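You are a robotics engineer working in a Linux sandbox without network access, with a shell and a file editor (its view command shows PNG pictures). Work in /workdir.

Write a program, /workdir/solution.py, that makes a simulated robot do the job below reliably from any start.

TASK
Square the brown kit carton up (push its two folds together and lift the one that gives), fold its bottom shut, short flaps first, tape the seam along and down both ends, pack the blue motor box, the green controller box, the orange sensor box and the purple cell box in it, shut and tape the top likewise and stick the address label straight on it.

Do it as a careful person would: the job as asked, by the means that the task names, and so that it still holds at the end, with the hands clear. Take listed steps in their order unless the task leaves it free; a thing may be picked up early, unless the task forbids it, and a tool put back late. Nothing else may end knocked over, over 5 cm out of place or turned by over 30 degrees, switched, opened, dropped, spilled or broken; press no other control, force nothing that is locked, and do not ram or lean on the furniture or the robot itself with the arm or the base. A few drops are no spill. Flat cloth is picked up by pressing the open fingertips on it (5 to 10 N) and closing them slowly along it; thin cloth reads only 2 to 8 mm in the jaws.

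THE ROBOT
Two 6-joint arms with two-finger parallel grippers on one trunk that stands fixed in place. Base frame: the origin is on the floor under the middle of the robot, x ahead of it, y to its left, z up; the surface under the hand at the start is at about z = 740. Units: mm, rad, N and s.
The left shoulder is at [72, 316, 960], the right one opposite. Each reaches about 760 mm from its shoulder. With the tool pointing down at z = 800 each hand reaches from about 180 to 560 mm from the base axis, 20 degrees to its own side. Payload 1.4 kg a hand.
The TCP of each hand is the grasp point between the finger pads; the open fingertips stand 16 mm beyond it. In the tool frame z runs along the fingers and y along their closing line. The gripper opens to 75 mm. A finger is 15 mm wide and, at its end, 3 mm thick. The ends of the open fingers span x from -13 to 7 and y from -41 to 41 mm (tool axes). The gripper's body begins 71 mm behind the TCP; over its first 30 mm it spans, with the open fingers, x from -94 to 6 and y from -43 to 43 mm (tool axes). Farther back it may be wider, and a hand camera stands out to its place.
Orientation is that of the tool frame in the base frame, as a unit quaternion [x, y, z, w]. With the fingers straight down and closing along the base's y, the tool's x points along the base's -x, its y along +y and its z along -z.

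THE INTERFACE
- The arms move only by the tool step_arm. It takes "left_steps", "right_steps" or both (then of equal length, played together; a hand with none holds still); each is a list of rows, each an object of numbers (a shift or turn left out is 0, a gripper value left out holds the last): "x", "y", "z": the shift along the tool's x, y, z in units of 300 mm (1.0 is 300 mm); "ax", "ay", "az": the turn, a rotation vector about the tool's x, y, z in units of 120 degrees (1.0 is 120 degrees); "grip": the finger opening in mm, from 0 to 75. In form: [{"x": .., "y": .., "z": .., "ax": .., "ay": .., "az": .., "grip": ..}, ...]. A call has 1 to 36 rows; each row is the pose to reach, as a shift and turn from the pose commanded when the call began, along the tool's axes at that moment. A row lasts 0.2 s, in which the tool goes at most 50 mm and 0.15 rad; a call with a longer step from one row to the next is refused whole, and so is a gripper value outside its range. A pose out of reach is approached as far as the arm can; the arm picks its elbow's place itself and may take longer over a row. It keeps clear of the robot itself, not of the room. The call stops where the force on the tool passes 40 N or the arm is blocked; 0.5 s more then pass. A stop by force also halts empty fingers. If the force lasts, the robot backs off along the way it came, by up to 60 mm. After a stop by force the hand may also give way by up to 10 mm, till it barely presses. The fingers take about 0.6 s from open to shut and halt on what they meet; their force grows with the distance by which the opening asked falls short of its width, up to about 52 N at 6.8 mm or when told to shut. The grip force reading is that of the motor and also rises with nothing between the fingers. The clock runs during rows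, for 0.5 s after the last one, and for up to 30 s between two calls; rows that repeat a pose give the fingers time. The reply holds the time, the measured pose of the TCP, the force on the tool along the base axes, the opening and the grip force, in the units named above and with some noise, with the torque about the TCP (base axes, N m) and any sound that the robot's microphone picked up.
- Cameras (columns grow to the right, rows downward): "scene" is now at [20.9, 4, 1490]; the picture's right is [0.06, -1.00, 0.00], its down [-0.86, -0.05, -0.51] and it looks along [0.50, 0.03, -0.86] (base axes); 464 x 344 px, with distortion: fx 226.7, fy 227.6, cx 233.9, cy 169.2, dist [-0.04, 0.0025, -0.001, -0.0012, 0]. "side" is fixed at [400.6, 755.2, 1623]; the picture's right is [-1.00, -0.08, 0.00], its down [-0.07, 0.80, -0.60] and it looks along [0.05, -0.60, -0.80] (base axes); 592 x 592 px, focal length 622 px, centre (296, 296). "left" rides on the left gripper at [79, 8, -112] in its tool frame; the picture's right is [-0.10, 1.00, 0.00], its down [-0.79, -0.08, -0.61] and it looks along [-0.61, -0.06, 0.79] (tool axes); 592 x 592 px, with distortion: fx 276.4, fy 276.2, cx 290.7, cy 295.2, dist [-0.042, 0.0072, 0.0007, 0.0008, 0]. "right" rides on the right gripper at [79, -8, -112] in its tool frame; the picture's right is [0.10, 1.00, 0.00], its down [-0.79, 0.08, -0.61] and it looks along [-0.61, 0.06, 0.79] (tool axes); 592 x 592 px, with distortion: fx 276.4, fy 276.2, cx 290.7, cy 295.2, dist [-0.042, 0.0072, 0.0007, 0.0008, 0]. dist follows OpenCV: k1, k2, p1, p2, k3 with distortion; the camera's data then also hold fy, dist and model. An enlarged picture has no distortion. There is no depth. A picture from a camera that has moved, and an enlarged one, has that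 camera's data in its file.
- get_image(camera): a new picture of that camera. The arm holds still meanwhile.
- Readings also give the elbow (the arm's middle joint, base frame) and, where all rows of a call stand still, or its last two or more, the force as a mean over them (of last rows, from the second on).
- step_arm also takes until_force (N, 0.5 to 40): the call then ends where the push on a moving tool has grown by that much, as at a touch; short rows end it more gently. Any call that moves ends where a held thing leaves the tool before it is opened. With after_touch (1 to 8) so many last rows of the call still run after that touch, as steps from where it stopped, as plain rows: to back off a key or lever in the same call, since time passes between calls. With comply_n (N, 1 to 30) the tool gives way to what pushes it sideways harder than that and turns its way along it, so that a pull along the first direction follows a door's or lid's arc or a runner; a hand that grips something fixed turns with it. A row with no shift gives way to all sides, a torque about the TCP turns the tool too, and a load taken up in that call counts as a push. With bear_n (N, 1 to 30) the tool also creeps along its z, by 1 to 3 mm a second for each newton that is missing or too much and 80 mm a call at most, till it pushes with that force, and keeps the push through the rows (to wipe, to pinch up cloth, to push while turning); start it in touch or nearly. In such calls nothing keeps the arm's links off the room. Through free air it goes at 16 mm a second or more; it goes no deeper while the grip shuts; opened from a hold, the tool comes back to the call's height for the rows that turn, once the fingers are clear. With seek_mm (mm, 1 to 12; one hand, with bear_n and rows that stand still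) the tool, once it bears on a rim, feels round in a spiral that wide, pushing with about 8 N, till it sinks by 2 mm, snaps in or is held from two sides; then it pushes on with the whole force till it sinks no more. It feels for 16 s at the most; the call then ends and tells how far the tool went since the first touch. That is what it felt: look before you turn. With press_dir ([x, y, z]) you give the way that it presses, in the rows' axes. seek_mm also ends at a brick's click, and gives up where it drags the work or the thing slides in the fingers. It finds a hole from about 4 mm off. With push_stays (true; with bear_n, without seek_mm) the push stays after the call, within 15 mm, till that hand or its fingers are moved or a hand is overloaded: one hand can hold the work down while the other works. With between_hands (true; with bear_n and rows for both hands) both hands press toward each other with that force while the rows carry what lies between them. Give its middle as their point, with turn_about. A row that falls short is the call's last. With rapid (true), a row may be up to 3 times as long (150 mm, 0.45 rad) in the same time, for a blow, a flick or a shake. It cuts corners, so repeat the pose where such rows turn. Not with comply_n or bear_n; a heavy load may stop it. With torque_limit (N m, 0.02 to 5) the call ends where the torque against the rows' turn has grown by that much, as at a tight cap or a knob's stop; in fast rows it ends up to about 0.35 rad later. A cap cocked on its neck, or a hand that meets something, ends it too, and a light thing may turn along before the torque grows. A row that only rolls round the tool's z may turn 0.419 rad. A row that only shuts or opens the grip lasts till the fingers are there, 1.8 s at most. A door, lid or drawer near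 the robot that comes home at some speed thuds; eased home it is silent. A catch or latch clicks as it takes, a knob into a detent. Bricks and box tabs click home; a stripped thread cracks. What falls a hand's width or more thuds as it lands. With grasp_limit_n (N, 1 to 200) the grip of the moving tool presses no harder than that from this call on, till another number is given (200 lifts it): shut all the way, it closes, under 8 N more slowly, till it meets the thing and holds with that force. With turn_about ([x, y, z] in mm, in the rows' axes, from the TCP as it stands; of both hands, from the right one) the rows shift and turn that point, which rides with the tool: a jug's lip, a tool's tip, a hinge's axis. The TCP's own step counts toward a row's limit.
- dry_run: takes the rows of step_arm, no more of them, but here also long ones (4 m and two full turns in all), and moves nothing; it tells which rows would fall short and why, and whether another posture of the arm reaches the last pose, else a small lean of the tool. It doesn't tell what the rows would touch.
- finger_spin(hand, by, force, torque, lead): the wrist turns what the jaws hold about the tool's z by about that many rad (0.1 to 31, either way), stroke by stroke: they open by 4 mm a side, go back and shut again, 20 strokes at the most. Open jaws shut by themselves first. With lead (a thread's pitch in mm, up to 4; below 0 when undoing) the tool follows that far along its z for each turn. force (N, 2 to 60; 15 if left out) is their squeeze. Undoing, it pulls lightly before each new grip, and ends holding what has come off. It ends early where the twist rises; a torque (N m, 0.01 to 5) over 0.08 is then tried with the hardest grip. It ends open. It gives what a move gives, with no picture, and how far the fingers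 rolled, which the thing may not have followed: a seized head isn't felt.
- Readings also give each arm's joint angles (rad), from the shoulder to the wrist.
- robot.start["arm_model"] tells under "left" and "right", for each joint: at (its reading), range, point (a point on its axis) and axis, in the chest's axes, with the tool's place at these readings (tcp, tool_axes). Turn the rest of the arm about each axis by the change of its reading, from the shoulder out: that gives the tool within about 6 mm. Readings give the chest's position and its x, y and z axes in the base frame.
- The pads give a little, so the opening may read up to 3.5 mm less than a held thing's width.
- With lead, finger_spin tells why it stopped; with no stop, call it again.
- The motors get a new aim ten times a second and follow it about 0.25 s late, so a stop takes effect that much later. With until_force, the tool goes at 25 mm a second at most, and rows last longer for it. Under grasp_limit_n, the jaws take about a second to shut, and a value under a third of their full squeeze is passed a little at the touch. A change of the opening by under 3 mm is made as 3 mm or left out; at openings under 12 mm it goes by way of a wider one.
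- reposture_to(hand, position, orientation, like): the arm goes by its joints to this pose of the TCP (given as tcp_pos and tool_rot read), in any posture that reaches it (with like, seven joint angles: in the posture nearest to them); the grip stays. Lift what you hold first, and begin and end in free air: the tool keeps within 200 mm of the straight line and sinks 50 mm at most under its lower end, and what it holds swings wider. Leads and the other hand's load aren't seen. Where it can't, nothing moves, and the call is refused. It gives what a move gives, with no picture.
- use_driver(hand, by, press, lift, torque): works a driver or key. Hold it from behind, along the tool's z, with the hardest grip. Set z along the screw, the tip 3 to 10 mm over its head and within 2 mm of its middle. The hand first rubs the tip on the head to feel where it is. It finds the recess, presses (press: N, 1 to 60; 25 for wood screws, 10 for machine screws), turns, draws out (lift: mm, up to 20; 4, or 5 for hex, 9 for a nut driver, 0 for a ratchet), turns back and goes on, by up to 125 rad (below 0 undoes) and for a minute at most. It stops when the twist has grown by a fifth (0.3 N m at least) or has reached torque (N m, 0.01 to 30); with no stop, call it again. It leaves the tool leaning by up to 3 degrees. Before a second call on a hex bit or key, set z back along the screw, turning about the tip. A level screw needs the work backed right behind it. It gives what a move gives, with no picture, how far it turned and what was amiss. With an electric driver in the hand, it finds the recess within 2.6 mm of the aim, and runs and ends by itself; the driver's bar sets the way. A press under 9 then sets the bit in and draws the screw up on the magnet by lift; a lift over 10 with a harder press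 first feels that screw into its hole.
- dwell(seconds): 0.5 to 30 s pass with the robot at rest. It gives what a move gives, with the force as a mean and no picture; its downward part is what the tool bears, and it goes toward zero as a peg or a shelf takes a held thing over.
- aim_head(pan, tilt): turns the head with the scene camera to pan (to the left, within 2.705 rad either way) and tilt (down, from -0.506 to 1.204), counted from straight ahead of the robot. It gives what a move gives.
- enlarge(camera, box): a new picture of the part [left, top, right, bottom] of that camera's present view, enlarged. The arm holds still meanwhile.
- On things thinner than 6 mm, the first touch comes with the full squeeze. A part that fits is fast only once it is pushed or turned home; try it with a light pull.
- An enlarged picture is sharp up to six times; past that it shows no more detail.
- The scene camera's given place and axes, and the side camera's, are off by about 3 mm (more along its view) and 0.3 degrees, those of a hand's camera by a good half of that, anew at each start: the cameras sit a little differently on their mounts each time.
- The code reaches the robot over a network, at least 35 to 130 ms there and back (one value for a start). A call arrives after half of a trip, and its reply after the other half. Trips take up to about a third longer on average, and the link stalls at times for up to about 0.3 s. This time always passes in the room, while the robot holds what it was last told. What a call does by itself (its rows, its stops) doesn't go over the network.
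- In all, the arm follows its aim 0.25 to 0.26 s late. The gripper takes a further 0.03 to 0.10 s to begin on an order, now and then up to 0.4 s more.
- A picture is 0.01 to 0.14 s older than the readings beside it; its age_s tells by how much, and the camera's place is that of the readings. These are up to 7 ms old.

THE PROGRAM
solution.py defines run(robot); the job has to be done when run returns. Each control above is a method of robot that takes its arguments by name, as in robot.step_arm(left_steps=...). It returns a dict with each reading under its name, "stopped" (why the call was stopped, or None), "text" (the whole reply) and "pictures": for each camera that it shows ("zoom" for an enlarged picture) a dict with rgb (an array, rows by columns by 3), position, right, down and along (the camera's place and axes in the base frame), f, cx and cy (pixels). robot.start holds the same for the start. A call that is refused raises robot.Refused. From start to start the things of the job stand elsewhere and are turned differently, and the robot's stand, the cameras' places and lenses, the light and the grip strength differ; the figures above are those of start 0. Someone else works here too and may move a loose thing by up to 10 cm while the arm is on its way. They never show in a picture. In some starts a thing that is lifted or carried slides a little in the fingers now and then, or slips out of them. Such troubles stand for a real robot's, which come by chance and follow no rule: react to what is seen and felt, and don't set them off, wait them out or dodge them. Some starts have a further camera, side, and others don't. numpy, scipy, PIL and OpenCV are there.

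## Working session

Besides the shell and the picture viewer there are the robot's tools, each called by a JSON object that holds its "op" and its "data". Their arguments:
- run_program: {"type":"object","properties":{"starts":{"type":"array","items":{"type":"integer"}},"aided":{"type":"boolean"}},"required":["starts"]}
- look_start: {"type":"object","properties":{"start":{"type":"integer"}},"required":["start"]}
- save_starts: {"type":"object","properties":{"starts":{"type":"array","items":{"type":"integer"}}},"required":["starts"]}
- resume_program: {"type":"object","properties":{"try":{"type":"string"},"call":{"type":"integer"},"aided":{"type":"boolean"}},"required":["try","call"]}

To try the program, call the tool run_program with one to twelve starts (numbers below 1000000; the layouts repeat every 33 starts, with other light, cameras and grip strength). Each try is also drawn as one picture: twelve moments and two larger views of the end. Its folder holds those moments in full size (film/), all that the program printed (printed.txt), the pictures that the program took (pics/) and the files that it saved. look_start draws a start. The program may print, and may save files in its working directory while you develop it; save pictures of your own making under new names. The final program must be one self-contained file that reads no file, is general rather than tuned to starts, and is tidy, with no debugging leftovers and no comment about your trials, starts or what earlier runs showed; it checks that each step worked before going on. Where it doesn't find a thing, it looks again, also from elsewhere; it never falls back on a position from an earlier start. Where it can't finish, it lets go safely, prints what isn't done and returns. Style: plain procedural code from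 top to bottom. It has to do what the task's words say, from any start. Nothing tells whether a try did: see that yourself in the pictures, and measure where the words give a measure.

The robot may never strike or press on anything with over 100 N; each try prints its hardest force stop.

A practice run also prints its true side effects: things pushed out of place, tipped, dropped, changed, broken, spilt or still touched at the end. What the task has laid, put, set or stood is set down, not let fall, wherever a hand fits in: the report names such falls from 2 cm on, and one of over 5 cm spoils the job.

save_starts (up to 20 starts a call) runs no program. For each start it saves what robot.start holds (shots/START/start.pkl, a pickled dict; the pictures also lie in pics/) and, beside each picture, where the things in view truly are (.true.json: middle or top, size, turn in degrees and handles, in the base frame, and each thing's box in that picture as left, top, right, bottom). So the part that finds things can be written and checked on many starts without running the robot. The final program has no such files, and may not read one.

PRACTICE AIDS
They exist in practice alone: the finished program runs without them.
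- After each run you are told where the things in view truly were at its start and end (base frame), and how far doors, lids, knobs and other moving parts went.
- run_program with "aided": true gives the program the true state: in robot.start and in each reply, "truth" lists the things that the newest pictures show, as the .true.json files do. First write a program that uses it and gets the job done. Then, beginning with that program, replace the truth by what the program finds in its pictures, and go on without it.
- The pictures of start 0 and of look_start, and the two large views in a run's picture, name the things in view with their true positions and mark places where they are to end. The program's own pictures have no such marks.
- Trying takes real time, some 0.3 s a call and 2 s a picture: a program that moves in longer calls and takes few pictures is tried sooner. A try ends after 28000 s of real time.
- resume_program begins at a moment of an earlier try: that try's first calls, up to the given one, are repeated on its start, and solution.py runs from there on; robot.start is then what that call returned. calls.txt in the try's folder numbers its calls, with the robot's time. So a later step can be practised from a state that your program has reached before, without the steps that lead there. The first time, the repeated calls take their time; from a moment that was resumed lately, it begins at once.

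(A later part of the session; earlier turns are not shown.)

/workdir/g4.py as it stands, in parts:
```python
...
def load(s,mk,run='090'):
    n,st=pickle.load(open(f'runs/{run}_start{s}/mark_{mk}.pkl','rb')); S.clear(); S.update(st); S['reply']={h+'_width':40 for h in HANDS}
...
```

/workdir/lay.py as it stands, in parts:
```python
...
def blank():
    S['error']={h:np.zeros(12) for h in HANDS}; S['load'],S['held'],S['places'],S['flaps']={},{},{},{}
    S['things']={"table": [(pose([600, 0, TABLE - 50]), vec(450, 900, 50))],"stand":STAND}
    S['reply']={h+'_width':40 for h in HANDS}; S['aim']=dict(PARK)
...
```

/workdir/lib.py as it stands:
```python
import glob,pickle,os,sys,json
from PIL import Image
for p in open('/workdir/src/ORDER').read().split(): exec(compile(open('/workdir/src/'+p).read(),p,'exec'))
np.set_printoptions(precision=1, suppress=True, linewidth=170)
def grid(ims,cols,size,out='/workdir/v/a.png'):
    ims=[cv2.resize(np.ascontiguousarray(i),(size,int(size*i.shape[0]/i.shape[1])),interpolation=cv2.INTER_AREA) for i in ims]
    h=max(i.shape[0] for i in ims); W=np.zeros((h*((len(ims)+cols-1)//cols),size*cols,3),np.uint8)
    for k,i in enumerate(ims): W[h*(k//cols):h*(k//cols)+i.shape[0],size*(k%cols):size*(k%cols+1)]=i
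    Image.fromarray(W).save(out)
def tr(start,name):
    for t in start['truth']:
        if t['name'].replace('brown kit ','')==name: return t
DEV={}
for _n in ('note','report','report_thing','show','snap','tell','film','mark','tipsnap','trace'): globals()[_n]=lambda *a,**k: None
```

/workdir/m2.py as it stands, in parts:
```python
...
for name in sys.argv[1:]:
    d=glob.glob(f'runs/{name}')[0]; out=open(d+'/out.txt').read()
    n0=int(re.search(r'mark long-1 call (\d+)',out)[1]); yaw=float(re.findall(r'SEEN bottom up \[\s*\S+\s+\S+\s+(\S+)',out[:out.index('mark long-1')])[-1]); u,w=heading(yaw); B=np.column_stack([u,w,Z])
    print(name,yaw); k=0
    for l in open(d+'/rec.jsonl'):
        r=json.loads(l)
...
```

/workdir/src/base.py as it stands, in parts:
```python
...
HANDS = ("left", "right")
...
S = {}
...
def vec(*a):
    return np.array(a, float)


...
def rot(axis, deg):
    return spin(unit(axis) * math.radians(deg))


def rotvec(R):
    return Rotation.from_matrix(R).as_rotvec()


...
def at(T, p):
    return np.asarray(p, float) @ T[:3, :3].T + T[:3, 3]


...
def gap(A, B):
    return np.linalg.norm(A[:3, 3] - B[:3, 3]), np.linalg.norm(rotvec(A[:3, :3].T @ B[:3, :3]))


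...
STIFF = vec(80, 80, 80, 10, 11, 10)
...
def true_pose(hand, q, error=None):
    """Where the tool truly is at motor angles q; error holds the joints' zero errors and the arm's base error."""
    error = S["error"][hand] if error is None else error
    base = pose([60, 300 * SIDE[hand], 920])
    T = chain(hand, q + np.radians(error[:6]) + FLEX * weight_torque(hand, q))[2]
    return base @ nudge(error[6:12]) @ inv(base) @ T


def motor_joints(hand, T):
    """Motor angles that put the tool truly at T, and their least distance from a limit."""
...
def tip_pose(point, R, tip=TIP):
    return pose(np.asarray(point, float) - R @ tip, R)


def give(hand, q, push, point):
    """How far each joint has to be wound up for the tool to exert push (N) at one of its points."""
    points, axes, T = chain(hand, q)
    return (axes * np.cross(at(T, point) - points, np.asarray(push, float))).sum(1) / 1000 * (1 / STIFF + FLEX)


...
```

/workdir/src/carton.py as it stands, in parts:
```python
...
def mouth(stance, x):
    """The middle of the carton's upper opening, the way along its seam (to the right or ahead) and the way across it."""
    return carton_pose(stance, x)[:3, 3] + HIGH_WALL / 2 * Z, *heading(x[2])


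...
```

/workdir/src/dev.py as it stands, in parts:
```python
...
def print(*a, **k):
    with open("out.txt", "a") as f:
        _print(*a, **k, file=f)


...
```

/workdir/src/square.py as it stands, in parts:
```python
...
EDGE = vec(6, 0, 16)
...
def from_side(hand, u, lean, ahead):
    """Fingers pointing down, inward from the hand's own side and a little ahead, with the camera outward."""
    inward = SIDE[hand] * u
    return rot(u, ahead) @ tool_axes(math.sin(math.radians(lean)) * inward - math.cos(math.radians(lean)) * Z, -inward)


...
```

```bash
cd /workdir; cat > m3.py <<'EOF'
from lib import *
import re
for name in sys.argv[1:]:
    d=glob.glob(f'runs/{name}')[0]; out=open(d+'/out.txt').read()
    n0=int(re.search(r'mark long-1 call (\d+)',out)[1]); x=[float(v) for v in re.findall(r'SEEN bottom up \[\s*(\S+)\s+(\S+)\s+(\S+)',out[:out.index('mark long-1')])[-1]]; o,u,w=mouth('bottom up',vec(*x,90)); B=np.column_stack([u,w,Z])
    n1=int(re.search(r'\[(\d+)\] \[-125.5  -58',out)[1]); R={}
    for l in open(d+'/rec.jsonl'):
        r=json.loads(l); R[r['n']]=np.array(r['left']['T'])
    A,C=R[max(n for n in R if n<n1)],R[n1]
    print(name,'lean',math.degrees(math.acos(-A[2,2])).__round__(1),math.degrees(math.acos(-C[2,2])).__round__(1),'roll',round(math.degrees(A[2,1]),1),'rot',np.degrees(rotvec(C[:3,:3]@A[:3,:3].T))@B)
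    for p in ((6,0,16),(6,0,-10),(6,0,-40),(6,27,-66),(6,-27,-66),(6,43,-75),(6,-43,-75),(79,0,-95),(40,0,-110)):
        print('   ',p,(at(A,p)-o)@B,(at(C,p)-at(A,p))@B)
EOF
python3 m3.py 094_start287 094_start294 094_start283; ls runs/094_start294 | grep -E "^s01[3-5]"
```

```text
094_start287 lean 70.6 70.4 roll -1.9 rot [ 1.7 -3.3  2.2]
    (6, 0, 16) [-50.9 -25.5   4.2] [15.7  7.1  1.4]
    (6, 0, -10) [-60.5  -3.   12.8] [14.3  6.4  1.5]
    (6, 0, -40) [-71.7  23.   22.8] [12.8  5.7  1.5]
    (6, 27, -66) [-56.6  56.5  30.6] [11.   5.9  3.4]
    (6, -27, -66) [-106.    34.7   32.4] [11.9  4.1 -0.2]
    (6, 43, -75) [-45.3  70.7  33. ] [10.3  6.3  4.4]
    (6, -43, -75) [-124.    36.    35.9] [11.6  3.3 -1.2]
    (79, 0, -95) [-104.    92.   -27.7] [13.1  6.   1.7]
    (40, 0, -110) [-103.2   93.6   14.1] [10.6  4.7  1.7]
094_start294 lean 70.4 70.2 roll -0.6 rot [ 2.9 -5.3  3.4]
    (6, 0, 16) [-48.5 -23.2   3.6] [23.3 12.2  2. ]
    (6, 0, -10) [-58.3  -0.8  12.3] [21.2 11.1  2.1]
    (6, 0, -40) [-69.6  25.1  22.4] [18.7  9.8  2.3]
    (6, 27, -66) [-54.7  58.5  30.8] [15.8 10.1  5.2]
    (6, -27, -66) [-104.1   36.7   31.4] [17.4  7.3 -0.5]
    (6, 43, -75) [-43.4  72.7  33.6] [14.6 10.6  6.9]
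    (6, -43, -75) [-122.1   38.    34.6] [17.1  6.1 -2.1]
    (79, 0, -95) [-100.9   94.7  -28. ] [19.2 10.5  2.9]
    (40, 0, -110) [-100.9   95.9   13.8] [15.3  8.3  2.7]
094_start283 lean 70.8 70.7 roll -3.4 rot [ 0.3 -0.5  0.3]
    (6, 0, 16) [-62.1 -27.9   2.5] [2.1 2.3 1. ]
    (6, 0, -10) [-70.9  -4.9  11.1] [2.  2.2 1. ]
    (6, 0, -40) [-81.   21.5  21. ] [1.7 2.1 1.1]
    (6, 27, -66) [-64.8  54.6  27.9] [1.5 2.2 1.4]
    (6, -27, -66) [-114.7   34.3   31.1] [1.6 1.9 0.8]
    (6, 43, -75) [-53.   68.5  30. ] [1.5 2.2 1.6]
    (6, -43, -75) [-132.5   36.3   35. ] [1.6 1.8 0.7]
    (79, 0, -95) [-112.3   90.8  -29.7] [1.9 2.2 1.1]
    (40, 0, -110) [-110.5   92.9   12. ] [1.5 2.  1.1]
s0158_mid.png
```

```bash
cd /workdir; cat > m4.py <<'EOF'
from lib import *
import re
S['error']={h:np.zeros(12) for h in HANDS}
for d in sorted(glob.glob('runs/094_*'))+sorted(glob.glob('runs/093_*')):
    out=open(d+'/out.txt').read()
    if 'mark long-1' not in out: continue
    x=[float(v) for v in re.findall(r'SEEN bottom up \[\s*(\S+)\s+(\S+)\s+(\S+)',out[:out.index('mark long-1')])[-1]]; o,u,w=mouth('bottom up',vec(*x,90)); B=np.column_stack([u,w,Z])
    m=re.search(r'\[(\d+)\] \[-125.5  -58',out)
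    if not m: continue
    n1=int(m[1]); R={}
    for l in open(d+'/rec.jsonl'):
        r=json.loads(l); R[r['n']]=r
    a,c,e=R[max(n for n in R if n<n1)],R[n1],R[n1+2] if n1+2 in R else R[n1]
    P=lambda r,k: (at(np.array(r['left'][k]),EDGE)-o)@B
    st=pickle.load(open(d+'/mark_long-1.pkl','rb'))[1]; S['error']=st['error']
    def F(r):
        A,T=np.array(r['left']['aim']),np.array(r['left']['T']); q=motor_joints('left',T)[0]; dq=motor_joints('left',A)[0]-q
        J=np.column_stack([give('left',q,e_,EDGE) for e_ in np.eye(3)]); W=np.sqrt(STIFF)
        return np.linalg.lstsq(J*W[:,None],dq*W,rcond=None)[0]@B
    T=np.array(a['left']['T'])
    print(d[-3:],'P',P(a,'T'),'lean %.0f roll %.0f'%(math.degrees(math.acos(-T[2,2])),math.degrees(T[2,1])),'daim',(P(c,'aim')-P(a,'aim')).round(),'dP',(P(c,'T')-P(a,'T')).round(),'back',(P(e,'T')-P(c,'T')).round(),'F',F(a),F(c),F(e))
EOF
python3 m4.py
```

```text
277 P [-50.4 -28.    6.2] lean 71 roll -1 daim [24. 12. -1.] dP [18.  9.  2.] back [-15.  -6.  -2.] F [ -0.3   1.1 -18.5] [  1.6   1.3 -17.9] [  0.3   0.4 -18.9]
279 P [-53.  -26.1   4.3] lean 70 roll -2 daim [24. 12. -1.] dP [8. 3. 2.] back [-1. -0. -1.] F [ -0.2   0.7 -18.6] [  3.4   1.  -19.1] [ -1.    1.4 -17.9]
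280 P [-59.5 -27.1   3. ] lean 71 roll -3 daim [27. 11.  1.] dP [5. 2. 1.] back [-2. -1. -1.] F [  0.4   0.1 -19.8] [  4.5   0.2 -20. ] [  0.4   0.5 -19.6]
283 P [-62.1 -27.9   2.5] lean 71 roll -3 daim [29. 11.  2.] dP [2. 2. 1.] back [-0. -2. -1.] F [  0.4   0.1 -20.5] [  5.4  -0.9 -20.8] [  0.6   0.4 -20.1]
285 P [-49.6 -17.9   3.5] lean 70 roll -1 daim [24. 13. -2.] dP [-0.  2. -1.] back [ 1. -1.  1.] F [ -0.   -0.4 -18.5] [  4.9  -0.8 -20.1] [  0.4  -0.3 -18.7]
287 P [-50.9 -25.5   4.2] lean 71 roll -2 daim [26. 12.  0.] dP [16.  7.  1.] back [-13.  -5.  -1.] F [  0.    0.1 -19.2] [  2.1   0.9 -18.2] [ -0.2  -0.2 -19.1]
288 P [-57.1 -24.5   4. ] lean 70 roll -3 daim [30. 11.  4.] dP [10.  5.  1.] back [-4. -3. -0.] F [  0.5  -0.3 -20.8] [  4.2  -0.4 -19.9] [  0.1   0.2 -20. ]
289 P [-56.3 -24.9   1.9] lean 70 roll -3 daim [27. 12.  1.] dP [7. 2. 1.] back [-2. -1. -1.] F [ -0.1   0.3 -19.5] [  3.3   1.  -19.2] [ -0.5   1.  -19. ]
290 P [-55.8 -24.7   3.7] lean 71 roll -2 daim [26. 12. -0.] dP [5. 1. 1.] back [-1.  0. -1.] F [  0.1   0.1 -19.2] [  3.8   0.8 -19.5] [ -0.2   0.8 -18.9]
293 P [-14.6 -14.1  17.3] lean 73 roll 10 daim [ -73.   34. -117.] dP [ -7.   3. -11.] back [-1. -7.  8.] F [0. 0. 0.] [  0.9   1.5 -17.1] [0. 0. 0.]
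294 P [-48.5 -23.2   3.6] lean 70 roll -1 daim [28. 12.  3.] dP [23. 12.  2.] back [-15.  -8.  -2.] F [ -0.    0.4 -19.5] [  0.9   0.9 -17.3] [ -0.6   0.5 -18.9]
295 P [-60.  -25.6   1.8] lean 70 roll -3 daim [30. 11.  4.] dP [17.  6.  1.] back [-12.  -4.  -1.] F [  0.7  -0.3 -20.8] [  2.1   1.3 -18.4] [  0.2   0.3 -20. ]
232 P [-48.9 -22.9   2.5] lean 70 roll 1 daim [28. 12.  3.] dP [17.  8.  2.] back [-7. -4. -2.] F [ -0.3   0.4 -19.4] [  1.9   1.1 -17.9] [ -1.1   0.9 -18.4]
233 P [-54.  -25.9   3.5] lean 70 roll -2 daim [27. 12.  2.] dP [20.  9.  1.] back [-12.  -5.  -1.] F [  0.6  -0.  -19.9] [  1.9   1.  -17.9] [ -0.    0.1 -19.2]
234 P [-53.7 -24.9   3.3] lean 70 roll -2 daim [27. 12.  2.] dP [14.  6.  1.] back [-10.  -4.  -1.] F [  0.1   0.2 -19.6] [  2.7   0.6 -18.7] [ -0.3   0.  -19.3]
235 P [-46.9 -22.9   1.9] lean 70 roll 0 daim [30. 11.  6.] dP [15.  7.  2.] back [-1. -0. -2.] F [  0.    0.4 -20. ] [  2.5   0.9 -18.4] [ -1.6   0.9 -18.2]
238 P [-70.6 -29.5   3.3] lean 71 roll -6 daim [28. 11.  1.] dP [0. 2. 0.] back [-1. -1.  0.] F [  1.2  -0.5 -21. ] [  6.2  -1.4 -21.3] [  2.1  -0.9 -21.3]
239 P [-55.8 -28.1   2.3] lean 71 roll -2 daim [26. 12.  0.] dP [11.  5.  1.] back [-7. -2. -1.] F [ -0.5   1.2 -18.9] [  2.7   1.1 -18.8] [  0.2   0.2 -19.3]
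240 P [-47.6 -24.    6. ] lean 71 roll 0 daim [  9.  18. -16.] dP [20. 11.  1.] back [-13.  -9.  -0.] F [  0.1   0.2 -15.6] [  1.5   0.5 -17.4] [ -0.7   0.8 -15.6]
243 P [-57.9 -20.6   4.6] lean 71 roll -4 daim [25. 12. -1.] dP [-0.  2. -1.] back [-0. -1.  1.] F [  0.7  -1.  -19.9] [  5.9  -1.8 -20.9] [  1.5  -1.6 -20.4]
```

```bash
cd /workdir; cat > m5.py <<'EOF'
from lay import *
blank(); S['error']={h:np.zeros(12) for h in HANDS}
for stance in ('bottom up','upright'):
    o,u,w=mouth(stance,vec(430,0,-22,90))
    for lean in (70,64,58,52,45):
      for az in (25,):
        T=tip_pose(o-45*u-20*w+2*Z,rot(Z,az)@from_side('left',-w,lean,0),EDGE)
        q=motor_joints('left',T)[0]; out=[]
        for F in (10,20,28):
            A=true_pose('left',q+give('left',q,-F*Z,EDGE)); out.append((round(gap(A,T)[0]),round(motor_joints('left',A)[1],2)))
        print(stance,lean,az,np.degrees(q).round(),out)
EOF
python3 m5.py; ls exp | tr '\n' ' '
```

```text
bottom up 70 25 [ 25.  13. 125. -11.  34. -32.] [(68, np.float64(0.64)), (134, np.float64(0.72)), (185, np.float64(0.74))]
bottom up 64 25 [ 27.  12. 120.   1.  39. -37.] [(68, np.float64(0.73)), (134, np.float64(0.81)), (185, np.float64(0.83))]
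bottom up 58 25 [ 29.  13. 114.  12.  44. -40.] [(67, np.float64(0.81)), (132, np.float64(0.89)), (181, np.float64(0.93))]
bottom up 52 25 [ 31.  14. 108.  21.  49. -42.] [(65, np.float64(0.9)), (127, np.float64(0.93)), (174, np.float64(0.84))]
bottom up 45 25 [ 33.  16. 101.  30.  55. -44.] [(61, np.float64(0.9)), (119, np.float64(0.79)), (163, np.float64(0.71))]
upright 70 25 [ 25.  25. 130. -29.  34. -32.] [(66, np.float64(0.64)), (131, np.float64(0.69)), (182, np.float64(0.66))]
upright 64 25 [ 27.  23. 126. -16.  39. -37.] [(67, np.float64(0.73)), (134, np.float64(0.76)), (185, np.float64(0.73))]
upright 58 25 [ 29.  22. 122.  -5.  44. -40.] [(68, np.float64(0.81)), (133, np.float64(0.84)), (184, np.float64(0.8))]
upright 52 25 [ 31.  22. 117.   4.  49. -42.] [(66, np.float64(0.9)), (130, np.float64(0.92)), (179, np.float64(0.89))]
upright 45 25 [ 33.  23. 111.  14.  55. -44.] [(63, np.float64(0.99)), (123, np.float64(1.02)), (169, np.float64(0.99))]
c1.py c2.py common.py common_old.py e1.py e2.py e2b.py e3.py e4.py e5.py e6.py e7.py e8.py e9.py f1.py fl1.py fl2.py full.py g1.py g2.py g3.py g4.py h1.py p1.py q1.py q2.py q3.py q4.py r1.py r2.py r3.py r4.py r5.py r6.py s1.py s2.py t1.py t2.py t3.py t4.py t5.py t6.py turn_dbg.py u1.py u2.py u3.py u4.py v1.py w1.py w2.py w3.py w4.py w5.py x1.py x2.py x3.py x4.py x5.py y1.py y2.py z1.py z2.py 
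```

```bash
cd /workdir; awk '/mark blue/{f=1} f' runs/094_start288/out.txt | cut -c1-250 | head -64
```

```text
== mark blue call 282 t 423.5
[284] SEEN upright [ 439.7   -0.6 -105.6   88. ] share 0.96 
pick green 0 0 0 6.0
[286] SEEN green [466.9 425.8 105.8] ([472.0, 428.0, 759.0], 17.0, 0)
pick green 0 0 0 6.0
[288] SEEN green [467.9 423.5 106.9] ([472.0, 428.0, 759.0], 17.0, 0)
[290] at l tip [460.8 447.4 754. ] off [1.5 1.2 3.5] roff [ 0.  -0.3 -0.1] F [ 3.4  3.  -1.3] w 75.0 m 0.48 
[291] gripped l tip [460.2 447.  752.4] off [0.9 0.8 1.9] roff [ 0.1 -0.2 -0. ] F [0.5 0.6 0.8] w 52.9 m 0.48 
[293] lifted carton ([514.0, -15.0, 792.0], -105.0, 90) bw=92.6 lbf=90.0 ltf=1.2 lw=87.4
[296] stayed [ 0.5  0.3  0.  -0.2] 0.95 was [ 0.5  0.4  0.1 -0.2] 0.96
[298] entering l tip [444.2   3.4 850.5] off [-0.6 -0.3  5.3] roff [-0.2 -0.1 -0.1] F [-3.8  1.8 -0.6] w 53.4 m 0.19 
[299] entering carton ([514.0, -15.0, 792.0], -105.0, 90) bbf=90.3 bw=92.6 fbf=90.1 ltf=1.2 lw=87.4 rw=87.4
[303] in l tip [431.2  -9.5 786.1] off [  3.9 -35.8  44.4] roff [-8.4 -1.2 -1.1] F [-5.3  1.2 12.4] w 52.9 m 0.21 
[304] in carton ([525.0, 8.0, 792.0], -105.0, 90) bbf=90.3 bw=92.6 fbf=90.1 lbf=89.9 lw=87.4 rtf=3.3 rw=87.4
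[('blue ', [494.0, 48.0, 761.0], 166.0, 5), ('green', [432.0, 28.0, 771.0], 159.0, 34), ('orang', [450.0, 332.0, 760.0], 14.0, 0), ('purpl', [544.0, 364.0, 759.0], 25.0, 0)] [435.2  41.1 759.6   1. ]
== mark green call 308 t 461.1
[310] SEEN upright [ 448.9   25.1 -105.1   87.1] share 1.00 
pick orange 0 -8 0 7.189327403055472
[312] SEEN orange [448.3 329.  103.1] ([450.0, 332.0, 760.0], 14.0, 0)
[315] at l tip [450.2 312.  753.3] off [-2.1 -1.9  2. ] roff [0. 0. 0.] F [-1.7  0.7  0.2] w 74.8 m 0.77 
[316] gripped l tip [451.4 312.9 753.6] off [-0.9 -1.   2.3] roff [ 0.1 -0.  -0.2] F [ 0.5 -0.2  1.3] w 43.7 m 0.77 
[318] lifted carton ([523.0, 10.0, 792.0], -105.0, 90) bbf=90.2 btf=-1.5 bw=92.6 fbf=90.1 lbf=89.9 ltf=1.2 lw=87.4
[321] stayed [ 0.2  0.1 -0.  -0.1] 1.00 was [ 0.4  0.1 -0.1 -0.1] 1.00
[324] entering l tip [470.    1.5 860.2] off [-0.8 -3.1  6.2] roff [-0.4 -0.7 -0. ] F [-0.9 -0.2  0.4] w 43.7 m 0.28 
[325] entering carton ([523.0, 10.0, 792.0], -105.0, 90) bbf=90.2 btf=-1.5 bw=92.6 fbf=90.1 ltf=1.2 rbf=89.9 rtf=1.3 rw=87.4
[329] in l tip [484.7 -20.6 773.4] off [ 9.4 -7.7 16.3] roff [-1.7 -2.3 -0.3] F [ 1.9 -1.6  3. ] w 43.7 m 0.26 
[330] in carton ([523.0, 10.0, 792.0], -105.0, 90) bbf=90.1 btf=-1.5 bw=92.6 fbf=90.1 lbf=89.8 lw=87.4 rtf=1.3 rw=87.4
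[('blue ', [494.0, 47.0, 761.0], 166.0, 5), ('green', [426.0, 31.0, 758.0], 164.0, 0), ('orang', [480.0, -35.0, 759.0], 160.0, 0), ('purpl', [544.0, 364.0, 759.0], 25.0, 0)] [473.1 -30.1 770.4   1. ]
== mark orange call 334 t 498.2
[336] SEEN upright [ 448.7   25.3 -105.3   86.9] share 1.00 
pick purple 0 -16 0 5.70791170646919
[338] SEEN purple [542.5 361.1 115.1] ([544.0, 364.0, 759.0], 25.0, 0)
[340] at l tip [551.9 341.7 755. ] off [ 1.4 -1.4  6.6] roff [ 0.3 -0.4  0.2] F [0.9 0.1 1.2] w 74.8 m 0.22 
[341] gripped l tip [549.7 341.6 750.4] off [-0.8 -1.5  2. ] roff [0.3 0.  0.2] F [-0.2  0.5 -0.3] w 39.8 m 0.22 
[343] lifted carton ([523.0, 10.0, 792.0], -105.0, 90) bw=92.6 fbf=90.1 lbf=89.8 ltf=1.2 lw=87.4
[346] stayed [ 0.1 -0.1 -0.  -0. ] 1.00 was [ 0.2 -0.   0.  -0. ] 1.00
[348] entering l tip [446.1   6.2 849.2] off [-1.  -2.1  7.3] roff [-0.1 -0.3  0. ] F [ 0.6 -0.8  0.1] w 39.8 m 0.28 
[349] entering carton ([523.0, 10.0, 792.0], -105.0, 90) bbf=90.1 btf=-1.5 bw=92.6 fbf=90.1 ltf=1.2 rbf=89.8 rtf=1.3 rw=87.4
[353] in l tip [428.9  -4.  775.5] off [ 2.7 -3.8 26.2] roff [-1.1 -0.6 -0. ] F [-0.5  1.3  7.9] w 39.8 m 0.24 
[354] in carton ([523.0, 10.0, 792.0], -105.0, 90) bbf=90.0 btf=-1.5 bw=92.6 fbf=90.0 lbf=89.7 lw=87.4 rtf=1.3 rw=87.4
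[('blue ', [494.0, 47.0, 761.0], 166.0, 5), ('green', [426.0, 30.0, 758.0], 164.0, 0), ('orang', [480.0, -35.0, 759.0], 160.0, 0), ('purpl', [418.0, -29.0, 773.0], 170.0, 28)] [421.3 -15.9 759.9   1. ]
== mark purple call 358 t 534.2
[360] SEEN upright [ 448.6   25.3 -105.3   86.8] share 1.00 
== mark step5 call 360 t 540.2
[362] stayed [-0.1 -0.1 -0.   0.1] 1.00 was [-0.1 -0.4  0.   0.1] 1.00
[364] 6 5.5 {'l': ([-1.0, 0.0], 0.5), 'r': ([0.0, -2.0], 0.5)} carton ([523.0, 10.0, 792.0], -105.0, 90) btf=-1.5 bw=92.6 lbf=89.7 ltf=6.8 lw=87.4 rbf=89.7 rtf=9.2 rw=87.4
[365] 20 5.5 {'l': ([-5.0, -1.0], 0.5), 'r': ([-2.0, -4.0], 0.5)} carton ([523.0, 10.0, 792.0], -105.0, 90) btf=-1.5 bw=92.6 lbf=89.7 ltf=24.2 lw=87.4 rbf=89.7 rtf=25.9 rw=87.4
[366] 35 5.1 {'l': ([-2.0, 2.0], 0.5), 'r': ([1.0, -0.0], 0.2)} carton ([523.0, 10.0, 792.0], -105.0, 90) btf=-1.5 bw=92.6 lbf=89.7 ltf=37.2 lw=87.4 rbf=89.7 rtf=39.7 rw=87.4
[367] 50 5.0 {'l': ([1.0, 1.0], 0.7), 'r': ([1.0, -0.0], 0.1)} carton ([523.0, 10.0, 792.0], -105.0, 90) btf=-1.5 bw=92.6 lbf=89.7 ltf=50.6 lw=87.4 rbf=89.7 rtf=54.7 rw=87.4
[370] 50 5.2 {'l': ([-1.0, 1.0], 0.5), 'r': ([-2.0, 4.0], 0.5)} carton ([523.0, 10.0, 792.0], -105.0, 90) btf=-1.5 bw=92.6 lbf=89.7 ltf=50.0 lw=87.4 rbf=89.7 rtf=53.5 rw=87.4
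[371] 68 4.8 {'l': ([5.0, -1.0], 0.6), 'r': ([1.0, 3.0], 0.8)} carton ([523.0, 10.0, 792.0], -105.0, 90) btf=-1.5 bw=92.6 lbf=89.7 ltf=63.4 lw=87.4 rbf=89.7 rtf=71.4 rw=87.4
[372] 86 5.5 {'l': ([5.0, -4.0], 0.5), 'r': ([-3.0, 1.0], 1.0)} carton ([523.0, 10.0, 792.0], -105.0, 90) btf=-1.5 bw=92.6 lbf=89.7 ltf=86.7 lw=87.4 rbf=89.7 rtf=98.2 rw=87.4
[373] 105 5.6 {'l': ([-3.0, -0.0], 0.3), 'r': ([-6.0, 2.0], 0.9)} carton ([523.0, 10.0, 792.0], -105.0, 90) btf=-1.5 bw=92.6 lbf=89.7 ltf=117.4 lw=87.4 rbf=89.7 rtf=123.9 rw=87.4
[374] 125 4.9 {'l': ([-2.0, 1.0], 0.2), 'r': ([3.0, -2.0], 0.6)} carton ([523.0, 10.0, 792.0], -105.0, 90) bbf=90.0 bw=92.6 fbf=90.0 lbf=89.7 ltf=135.6 lw=87.4 rbf=89.7 rtf=130.7 rw=87.4
[376] deep carton ([523.0, 10.0, 792.0], -105.0, 90) bbf=90.0 bw=92.6 fbf=90.0 lbf=89.7 ltf=162.6 lw=87.4 rbf=89.7 rtf=131.0
[380] SEEN upright [ 448.4   25.2 -105.2   87. ] share 0.98 
[381] short carton ([523.0, 10.0, 792.0], -105.0, 90) 
== mark short1 call 381 t 576.5
bring [ 448.4   25.2 -105.2   87. ] [430.  20. -22.  87.] 18.409598876220784
slide [ 448.4   25.2 -105.2   87. ] [430.  20. -22.  87.] left [-1, -1, 40] 25.0
[383] stayed [ 0.1  0.3 -0.1 -0.1] 1.00 was [ 0.3  0.2 -0.1 -0. ] 1.00
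[386] pinched l tip [386.4  91.2 884.6] off [-1.9 -1.7  4.4] roff [ 0.2 -0.2 -0.2] F [-2.7 -0.9 -0.1] w 3.0 m 0.53 
[387] slid l tip [355.6 -34.3 886.8] off [-1.7 -0.9  0.4] roff [-0.1  0.2 -1.3] F [ 0.1  1.1 -0.3] w 3.0 m 1.11 
[391] SEEN upright [429.4  15.4 -23.4  87.6] share 0.90 
```

```bash
cd /workdir; awk '/mark step4/{f=1} /mark blue/{f=0} f' runs/094_start288/out.txt | cut -c1-250; ls runs/094_start288 | grep -E "^s0(2[6-9]|3[0-7])" | tr '\n' ' '; python3 - <<'EOF'
from lib import *
fs=[f for f in sorted(glob.glob('runs/094_start288/s0[23]*')) if 268<=int(os.path.basename(f)[1:5])<=358 and ('inl' in f or 'outl' in f)]
print([os.path.basename(f) for f in fs]); grid([np.array(Image.open(f).convert('RGB')) for f in fs],4,400)
EOF
```

```text
== mark step4 call 250 t 375.4
bring [ 416.1    1.3 -180.2   89.5] [ 440.     0.  -105.    89.5] 19.533337816991924
slide [ 416.1    1.3 -180.2   89.5] [ 440.     0.  -105.    89.5] right [-1, 1, 40] 25.0
[252] stayed [13.4 -1.3  0.4  0. ] 0.38 was [13.5 -1.2  0.4  0. ] 0.38
[255] pinched r tip [369.3  78.1 882.2] off [-0.4 -0.4 -0.1] roff [ 0.1 -0.3  0. ] F [-0.1 -0.3 -0.1] w 3.0 m 0.59 
[257] slid r tip [352.5 -27.6 885.1] off [-2.7 -4.7 -4.2] roff [-0.8  0.3 -0.4] F [-1.4 -0.6 -1. ] w 3.0 m 0.99 
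[261] SEEN upright [ 439.5   -0.9 -105.4   88.6] share 0.96 
pick blue 0 0 0 12.0
[263] SEEN blue [408.3 429.4 112.5] ([413.0, 434.0, 762.0], 23.0, 0)
[265] at l tip [399.4 448.9 759.8] off [0.8 0.4 4.2] roff [-0.1 -0.2  0.3] F [-2.9 -1.3  1.8] w 75.0 m 0.53 
[266] gripped l tip [399.5 447.9 758.5] off [ 0.8 -0.6  2.9] roff [ 0.  -0.3  0.1] F [0.2 0.7 1.4] w 49.0 m 0.53 
[268] lifted carton ([514.0, -15.0, 792.0], -105.0, 90) bw=92.6 lbf=90.7 ltf=1.2 lw=87.4
[271] stayed [ 0.3 -0.3 -0.1 -0.1] 0.95 was [ 0.3 -0.1 -0.1 -0.1] 0.95
[273] entering l tip [466.8  -4.3 866.5] off [-0.8 -2.1  5. ] roff [-0.3 -0.1  0. ] F [-0.1  0.8  0.6] w 49.0 m 0.18 
[274] entering carton ([514.0, -15.0, 792.0], -105.0, 90) bbf=90.3 bw=92.6 fbf=90.1 ltf=1.2 lw=87.4 rw=87.4
[277] in l tip [481.2   1.4 772.8] off [ 0.3 -1.7  4.8] roff [-0.3 -0.2  0.2] F [ 0.6 -1.2 -0.4] w 49.0 m 0.21 
[278] in carton ([514.0, -15.0, 792.0], -105.0, 90) bbf=90.3 bw=92.6 fbf=90.1 lbf=90.7 ltf=1.2 lw=87.4 rbf=91.1 rw=87.4
[('blue ', [484.0, 22.0, 761.0], 165.0, 5), ('green', [508.0, 465.0, 759.0], 16.0, 0), ('orang', [450.0, 332.0, 760.0], 14.0, 0), ('purpl', [544.0, 364.0, 759.0], 25.0, 0)] [484.3  23.  773.3   1. ]
s0268_lifted.png s0274_entering.png s0278_in.png s0279_inl.png s0282_outl.png s0293_lifted.png s0299_entering.png s0304_in.png s0305_inl.png s0308_outl.png s0318_lifted.png s0325_entering.png s0330_in.png s0331_inl.png s0334_outl.png s0343_lifted.png s0349_entering.png s0354_in.png s0355_inl.png s0358_outl.png s0376_deep.png ['s0279_inl.png', 's0282_outl.png', 's0305_inl.png', 's0308_outl.png', 's0331_inl.png', 's0334_outl.png', 's0355_inl.png', 's0358_outl.png']
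```

View /workdir/v/a.png

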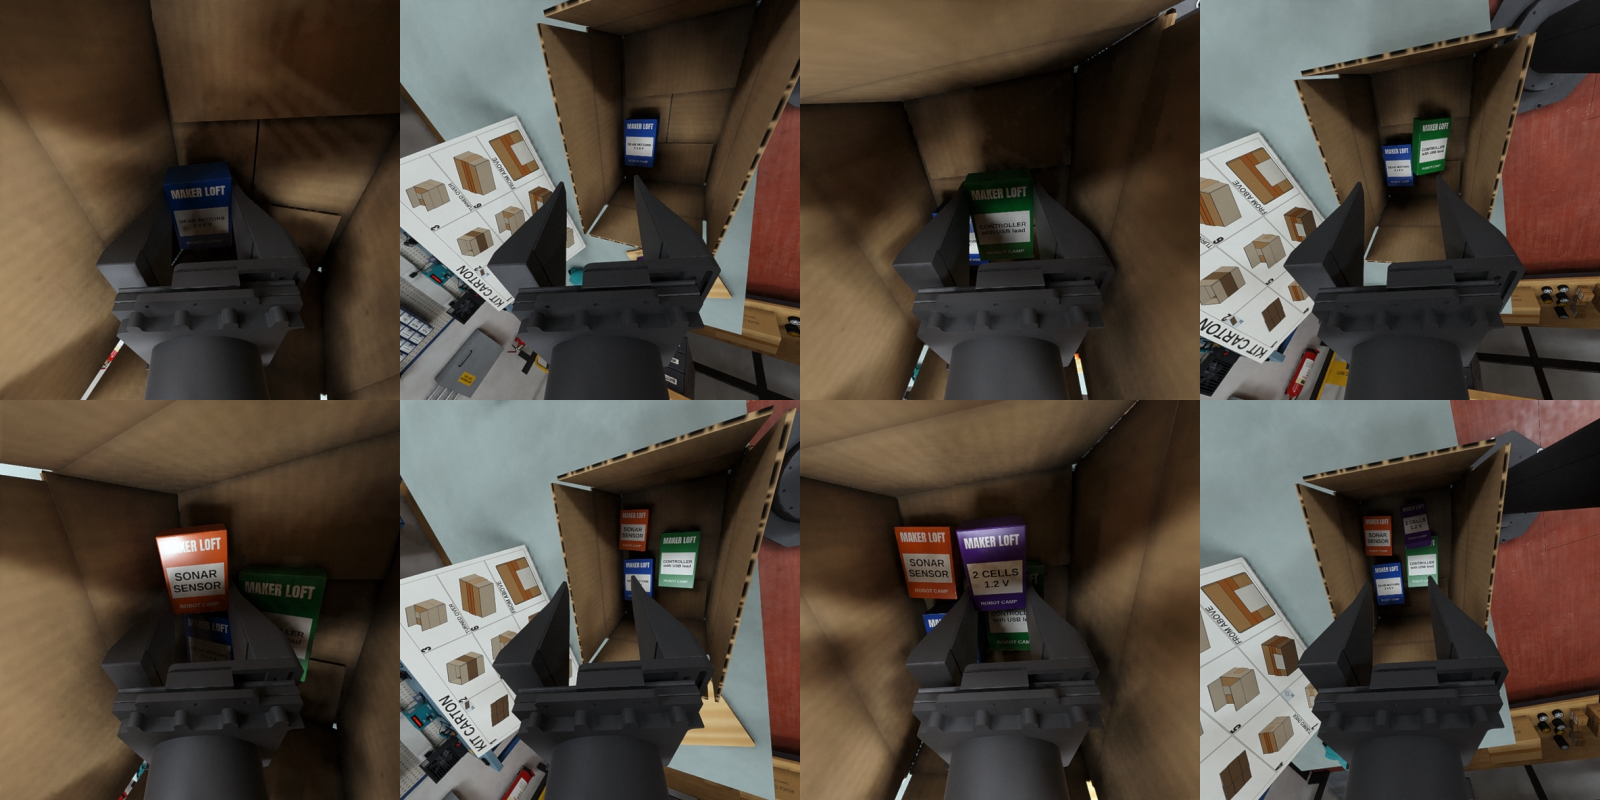

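```bash
cd /workdir; python3 - <<'EOF'
from lib import *
import re
grid([np.array(Image.open('runs/094_start288/'+f).convert('RGB')) for f in ('s0299_entering.png','s0304_in.png','s0354_in.png')],3,520)
for d in sorted(glob.glob('runs/09[134]_*')):
    out=open(d+'/out.txt').read()
    v=re.findall(r'\] in l tip \[.*?\] off \[(.*?)\]',out)
    if v:
        c=re.findall(r'SEEN upright \[\s*(\S+)\s+(\S+)\s+(\S+)',out[:out.index('pick blue')])[-1]
        last=eval(re.findall(r"^(\[\('.*\)\]) \[",out,re.M)[-1])
        print(d[5:8],d[-3:],[round(float(a)) for a in c],[[round(float(a)) for a in x.split()] for x in v],[(t[1][2],t[3]) for t in last if t[3]>6])
EOF
```

```text
091 198 [402, -4, -106] [[2, -2, 5], [2, -3, 6], [3, -4, 8], [2, -4, 5]] []
091 204 [399, 15, -105] [[3, -2, 3], [2, -5, 23], [7, -6, 9], [2, -2, 6]] []
091 212 [398, -26, -112] [[0, 0, 4], [0, 0, 4], [2, -3, 6], [1, -1, 5]] []
091 215 [399, -2, -106] [[1, -2, 4], [0, -2, 4], [4, -4, 9], [1, -2, 6]] []
091 216 [438, -24, -106] [[2, -1, 5], [3, -4, 25], [7, -6, 11], [2, -2, 6]] []
091 220 [440, 10, -105] [[2, -2, 4], [2, -4, 24], [5, -4, 10], [1, -3, 6]] []
091 225 [398, 4, -106] [[1, -1, 4], [3, -3, 22], [4, -3, 6], [1, -1, 4]] []
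091 226 [400, 15, -106] [[1, -2, 3], [3, -4, 25], [5, -4, 6], [2, -2, 4]] []
091 230 [396, 1, -105] [[0, -1, 3], [3, -8, 24], [3, -2, 8], [3, -3, 7]] []
093 232 [399, 58, -105] [[0, -2, 2], [2, -7, 25], [3, -5, 7], [0, -4, 4]] []
093 233 [396, 17, -105] [[9, -8, 16], [4, -11, 14], [8, -7, 11], [5, -8, 14]] []
093 234 [401, 19, -106] [[1, -1, 4], [1, -2, 3], [3, -5, 8], [1, -2, 5]] []
093 235 [414, -1, -181] [[2, -3, 8], [7, -8, 18], [24, -15, 27]] []
093 238 [402, 23, -106] [[1, 0, 3], [2, -1, 4], [6, -4, 7], [2, -2, 2]] []
093 239 [401, -22, -112] [[2, -1, 4], [1, -4, 3], [4, -4, 7], [2, -1, 4]] []
093 240 [401, -63, -113] [[4, -1, 5], [3, -7, 27], [10, -9, 15], [3, -2, 7]] []
093 243 [396, 16, -105] [[1, -4, 6], [0, -2, 5], [5, -7, 10], [0, -2, 6]] []
094 277 [399, 0, -106] [[3, -2, 0], [2, -2, 27], [7, -11, 14], [1, -3, 9]] []
094 279 [399, -4, -105] [[1, -1, 2], [1, -5, 23], [3, -5, 8], [2, -2, 5]] []
094 280 [438, -21, -106] [[1, -1, 5], [1, -2, 5], [5, -5, 10], [2, -2, 6]] []
094 283 [442, -3, -106] [[2, -4, 4], [2, -3, 12], [5, -4, 6], [0, -1, 5]] []
094 285 [400, 2, -106] [[0, 0, 2], [1, 0, 4], [4, -3, 6], [0, -3, 4]] []
094 288 [440, -1, -105] [[0, -2, 5], [4, -36, 44], [9, -8, 16], [3, -4, 26]] [(773.0, 28)]
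094 289 [402, 21, -106] [[2, -2, 3], [0, -1, 3], [6, -4, 7], [2, 0, 4]] []
094 290 [395, 25, -106] [[0, -1, 3], [0, -4, 4], [3, -5, 6], [1, 0, 5]] []
094 294 [400, 0, -106] [[2, -1, 4], [0, -2, 3], [5, -4, 7], [2, -1, 5]] []
094 295 [403, 17, -106] [[2, 0, 4], [3, -4, 25], [2, -7, 6], [2, -2, 4]] []
```

View /workdir/v/a.png

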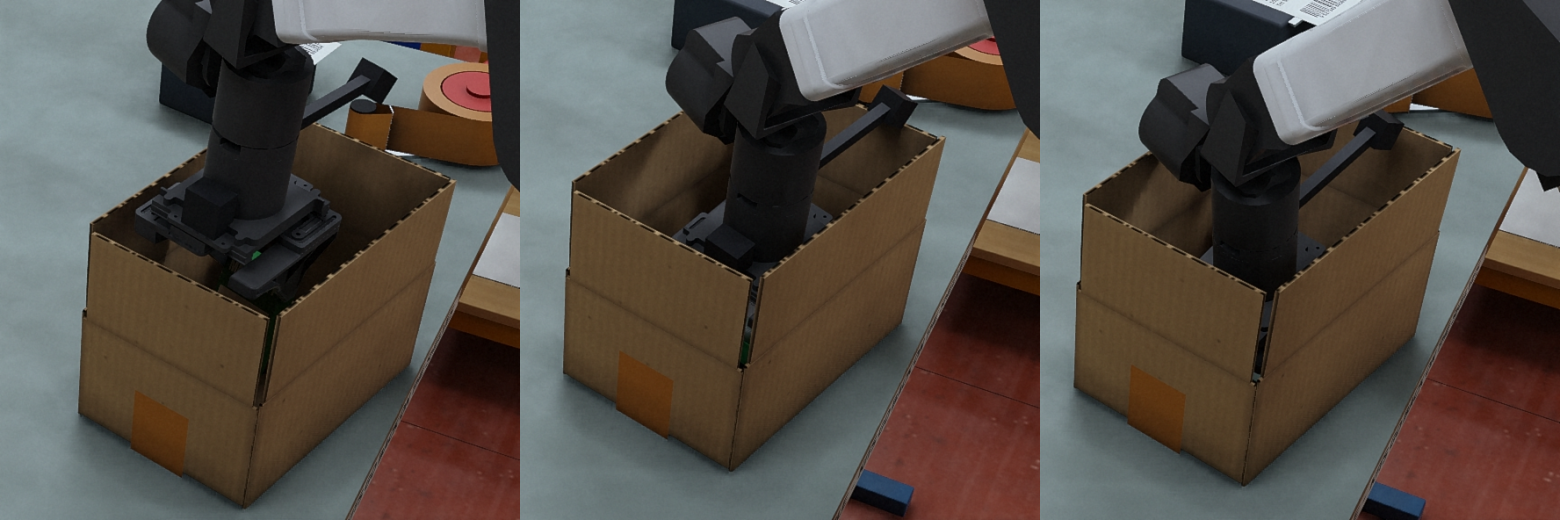

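```bash
cd /workdir; ls; wc -l src/*.py; cat src/ORDER
```

```text
a1.py
a10.py
a11.py
a12.py
a13.py
a14.py
a15.py
a16.py
a17.py
a18.py
a19.py
a2.py
a20.py
a21.py
a22.py
a23.py
a24.py
a25.py
a3.py
a4.py
a5.py
a6.py
a7.py
a8.py
a9.py
b1.py
b2.py
b3.py
b4.py
b5.py
b6.py
b7.py
b8.py
c1.py
c2.py
c3.py
c4.py
d1.py
d2.py
d3.py
dry.py
dry_all.py
dsum.py
e1.py
e2.py
e3.py
e_bal.py
e_bg.py
e_or.py
e_turn.py
ed.py
exp
f1.py
f2.py
f3.py
f4.py
f5.py
g1.py
g2.py
g3.py
g4.py
g5.py
g6.py
g7.py
h1.py
h10.py
h11.py
h2.py
h3.py
h4.py
h5.py
h6.py
h7.py
h8.py
h9.py
i1.py
i2.py
j1.py
j2.py
j3.py
j4.py
k1.py
k2.py
k3.py
k4.py
k5.py
l1.py
l2.py
l3.py
l4.py
l5.py
l6.py
l7.py
lay.py
lib.py
m1.py
m2.py
m3.py
m4.py
m5.py
mk.py
pics
runs
sheet.py
shots
solution.py
src
src_bak1
src_bak2
src_bak3
start0
tab.py
tm.py
v
   320 src/base.py
   126 src/cal.py
   176 src/carton.py
    96 src/clear.py
   168 src/dev.py
   148 src/flaps.py
   120 src/label.py
    51 src/main.py
   109 src/pack.py
   239 src/see.py
   207 src/square.py
   274 src/tape.py
   198 src/things.py
   176 src/turn.py
  2408 total
base.py clear.py see.py cal.py carton.py things.py square.py turn.py flaps.py tape.py pack.py label.py main.py
```

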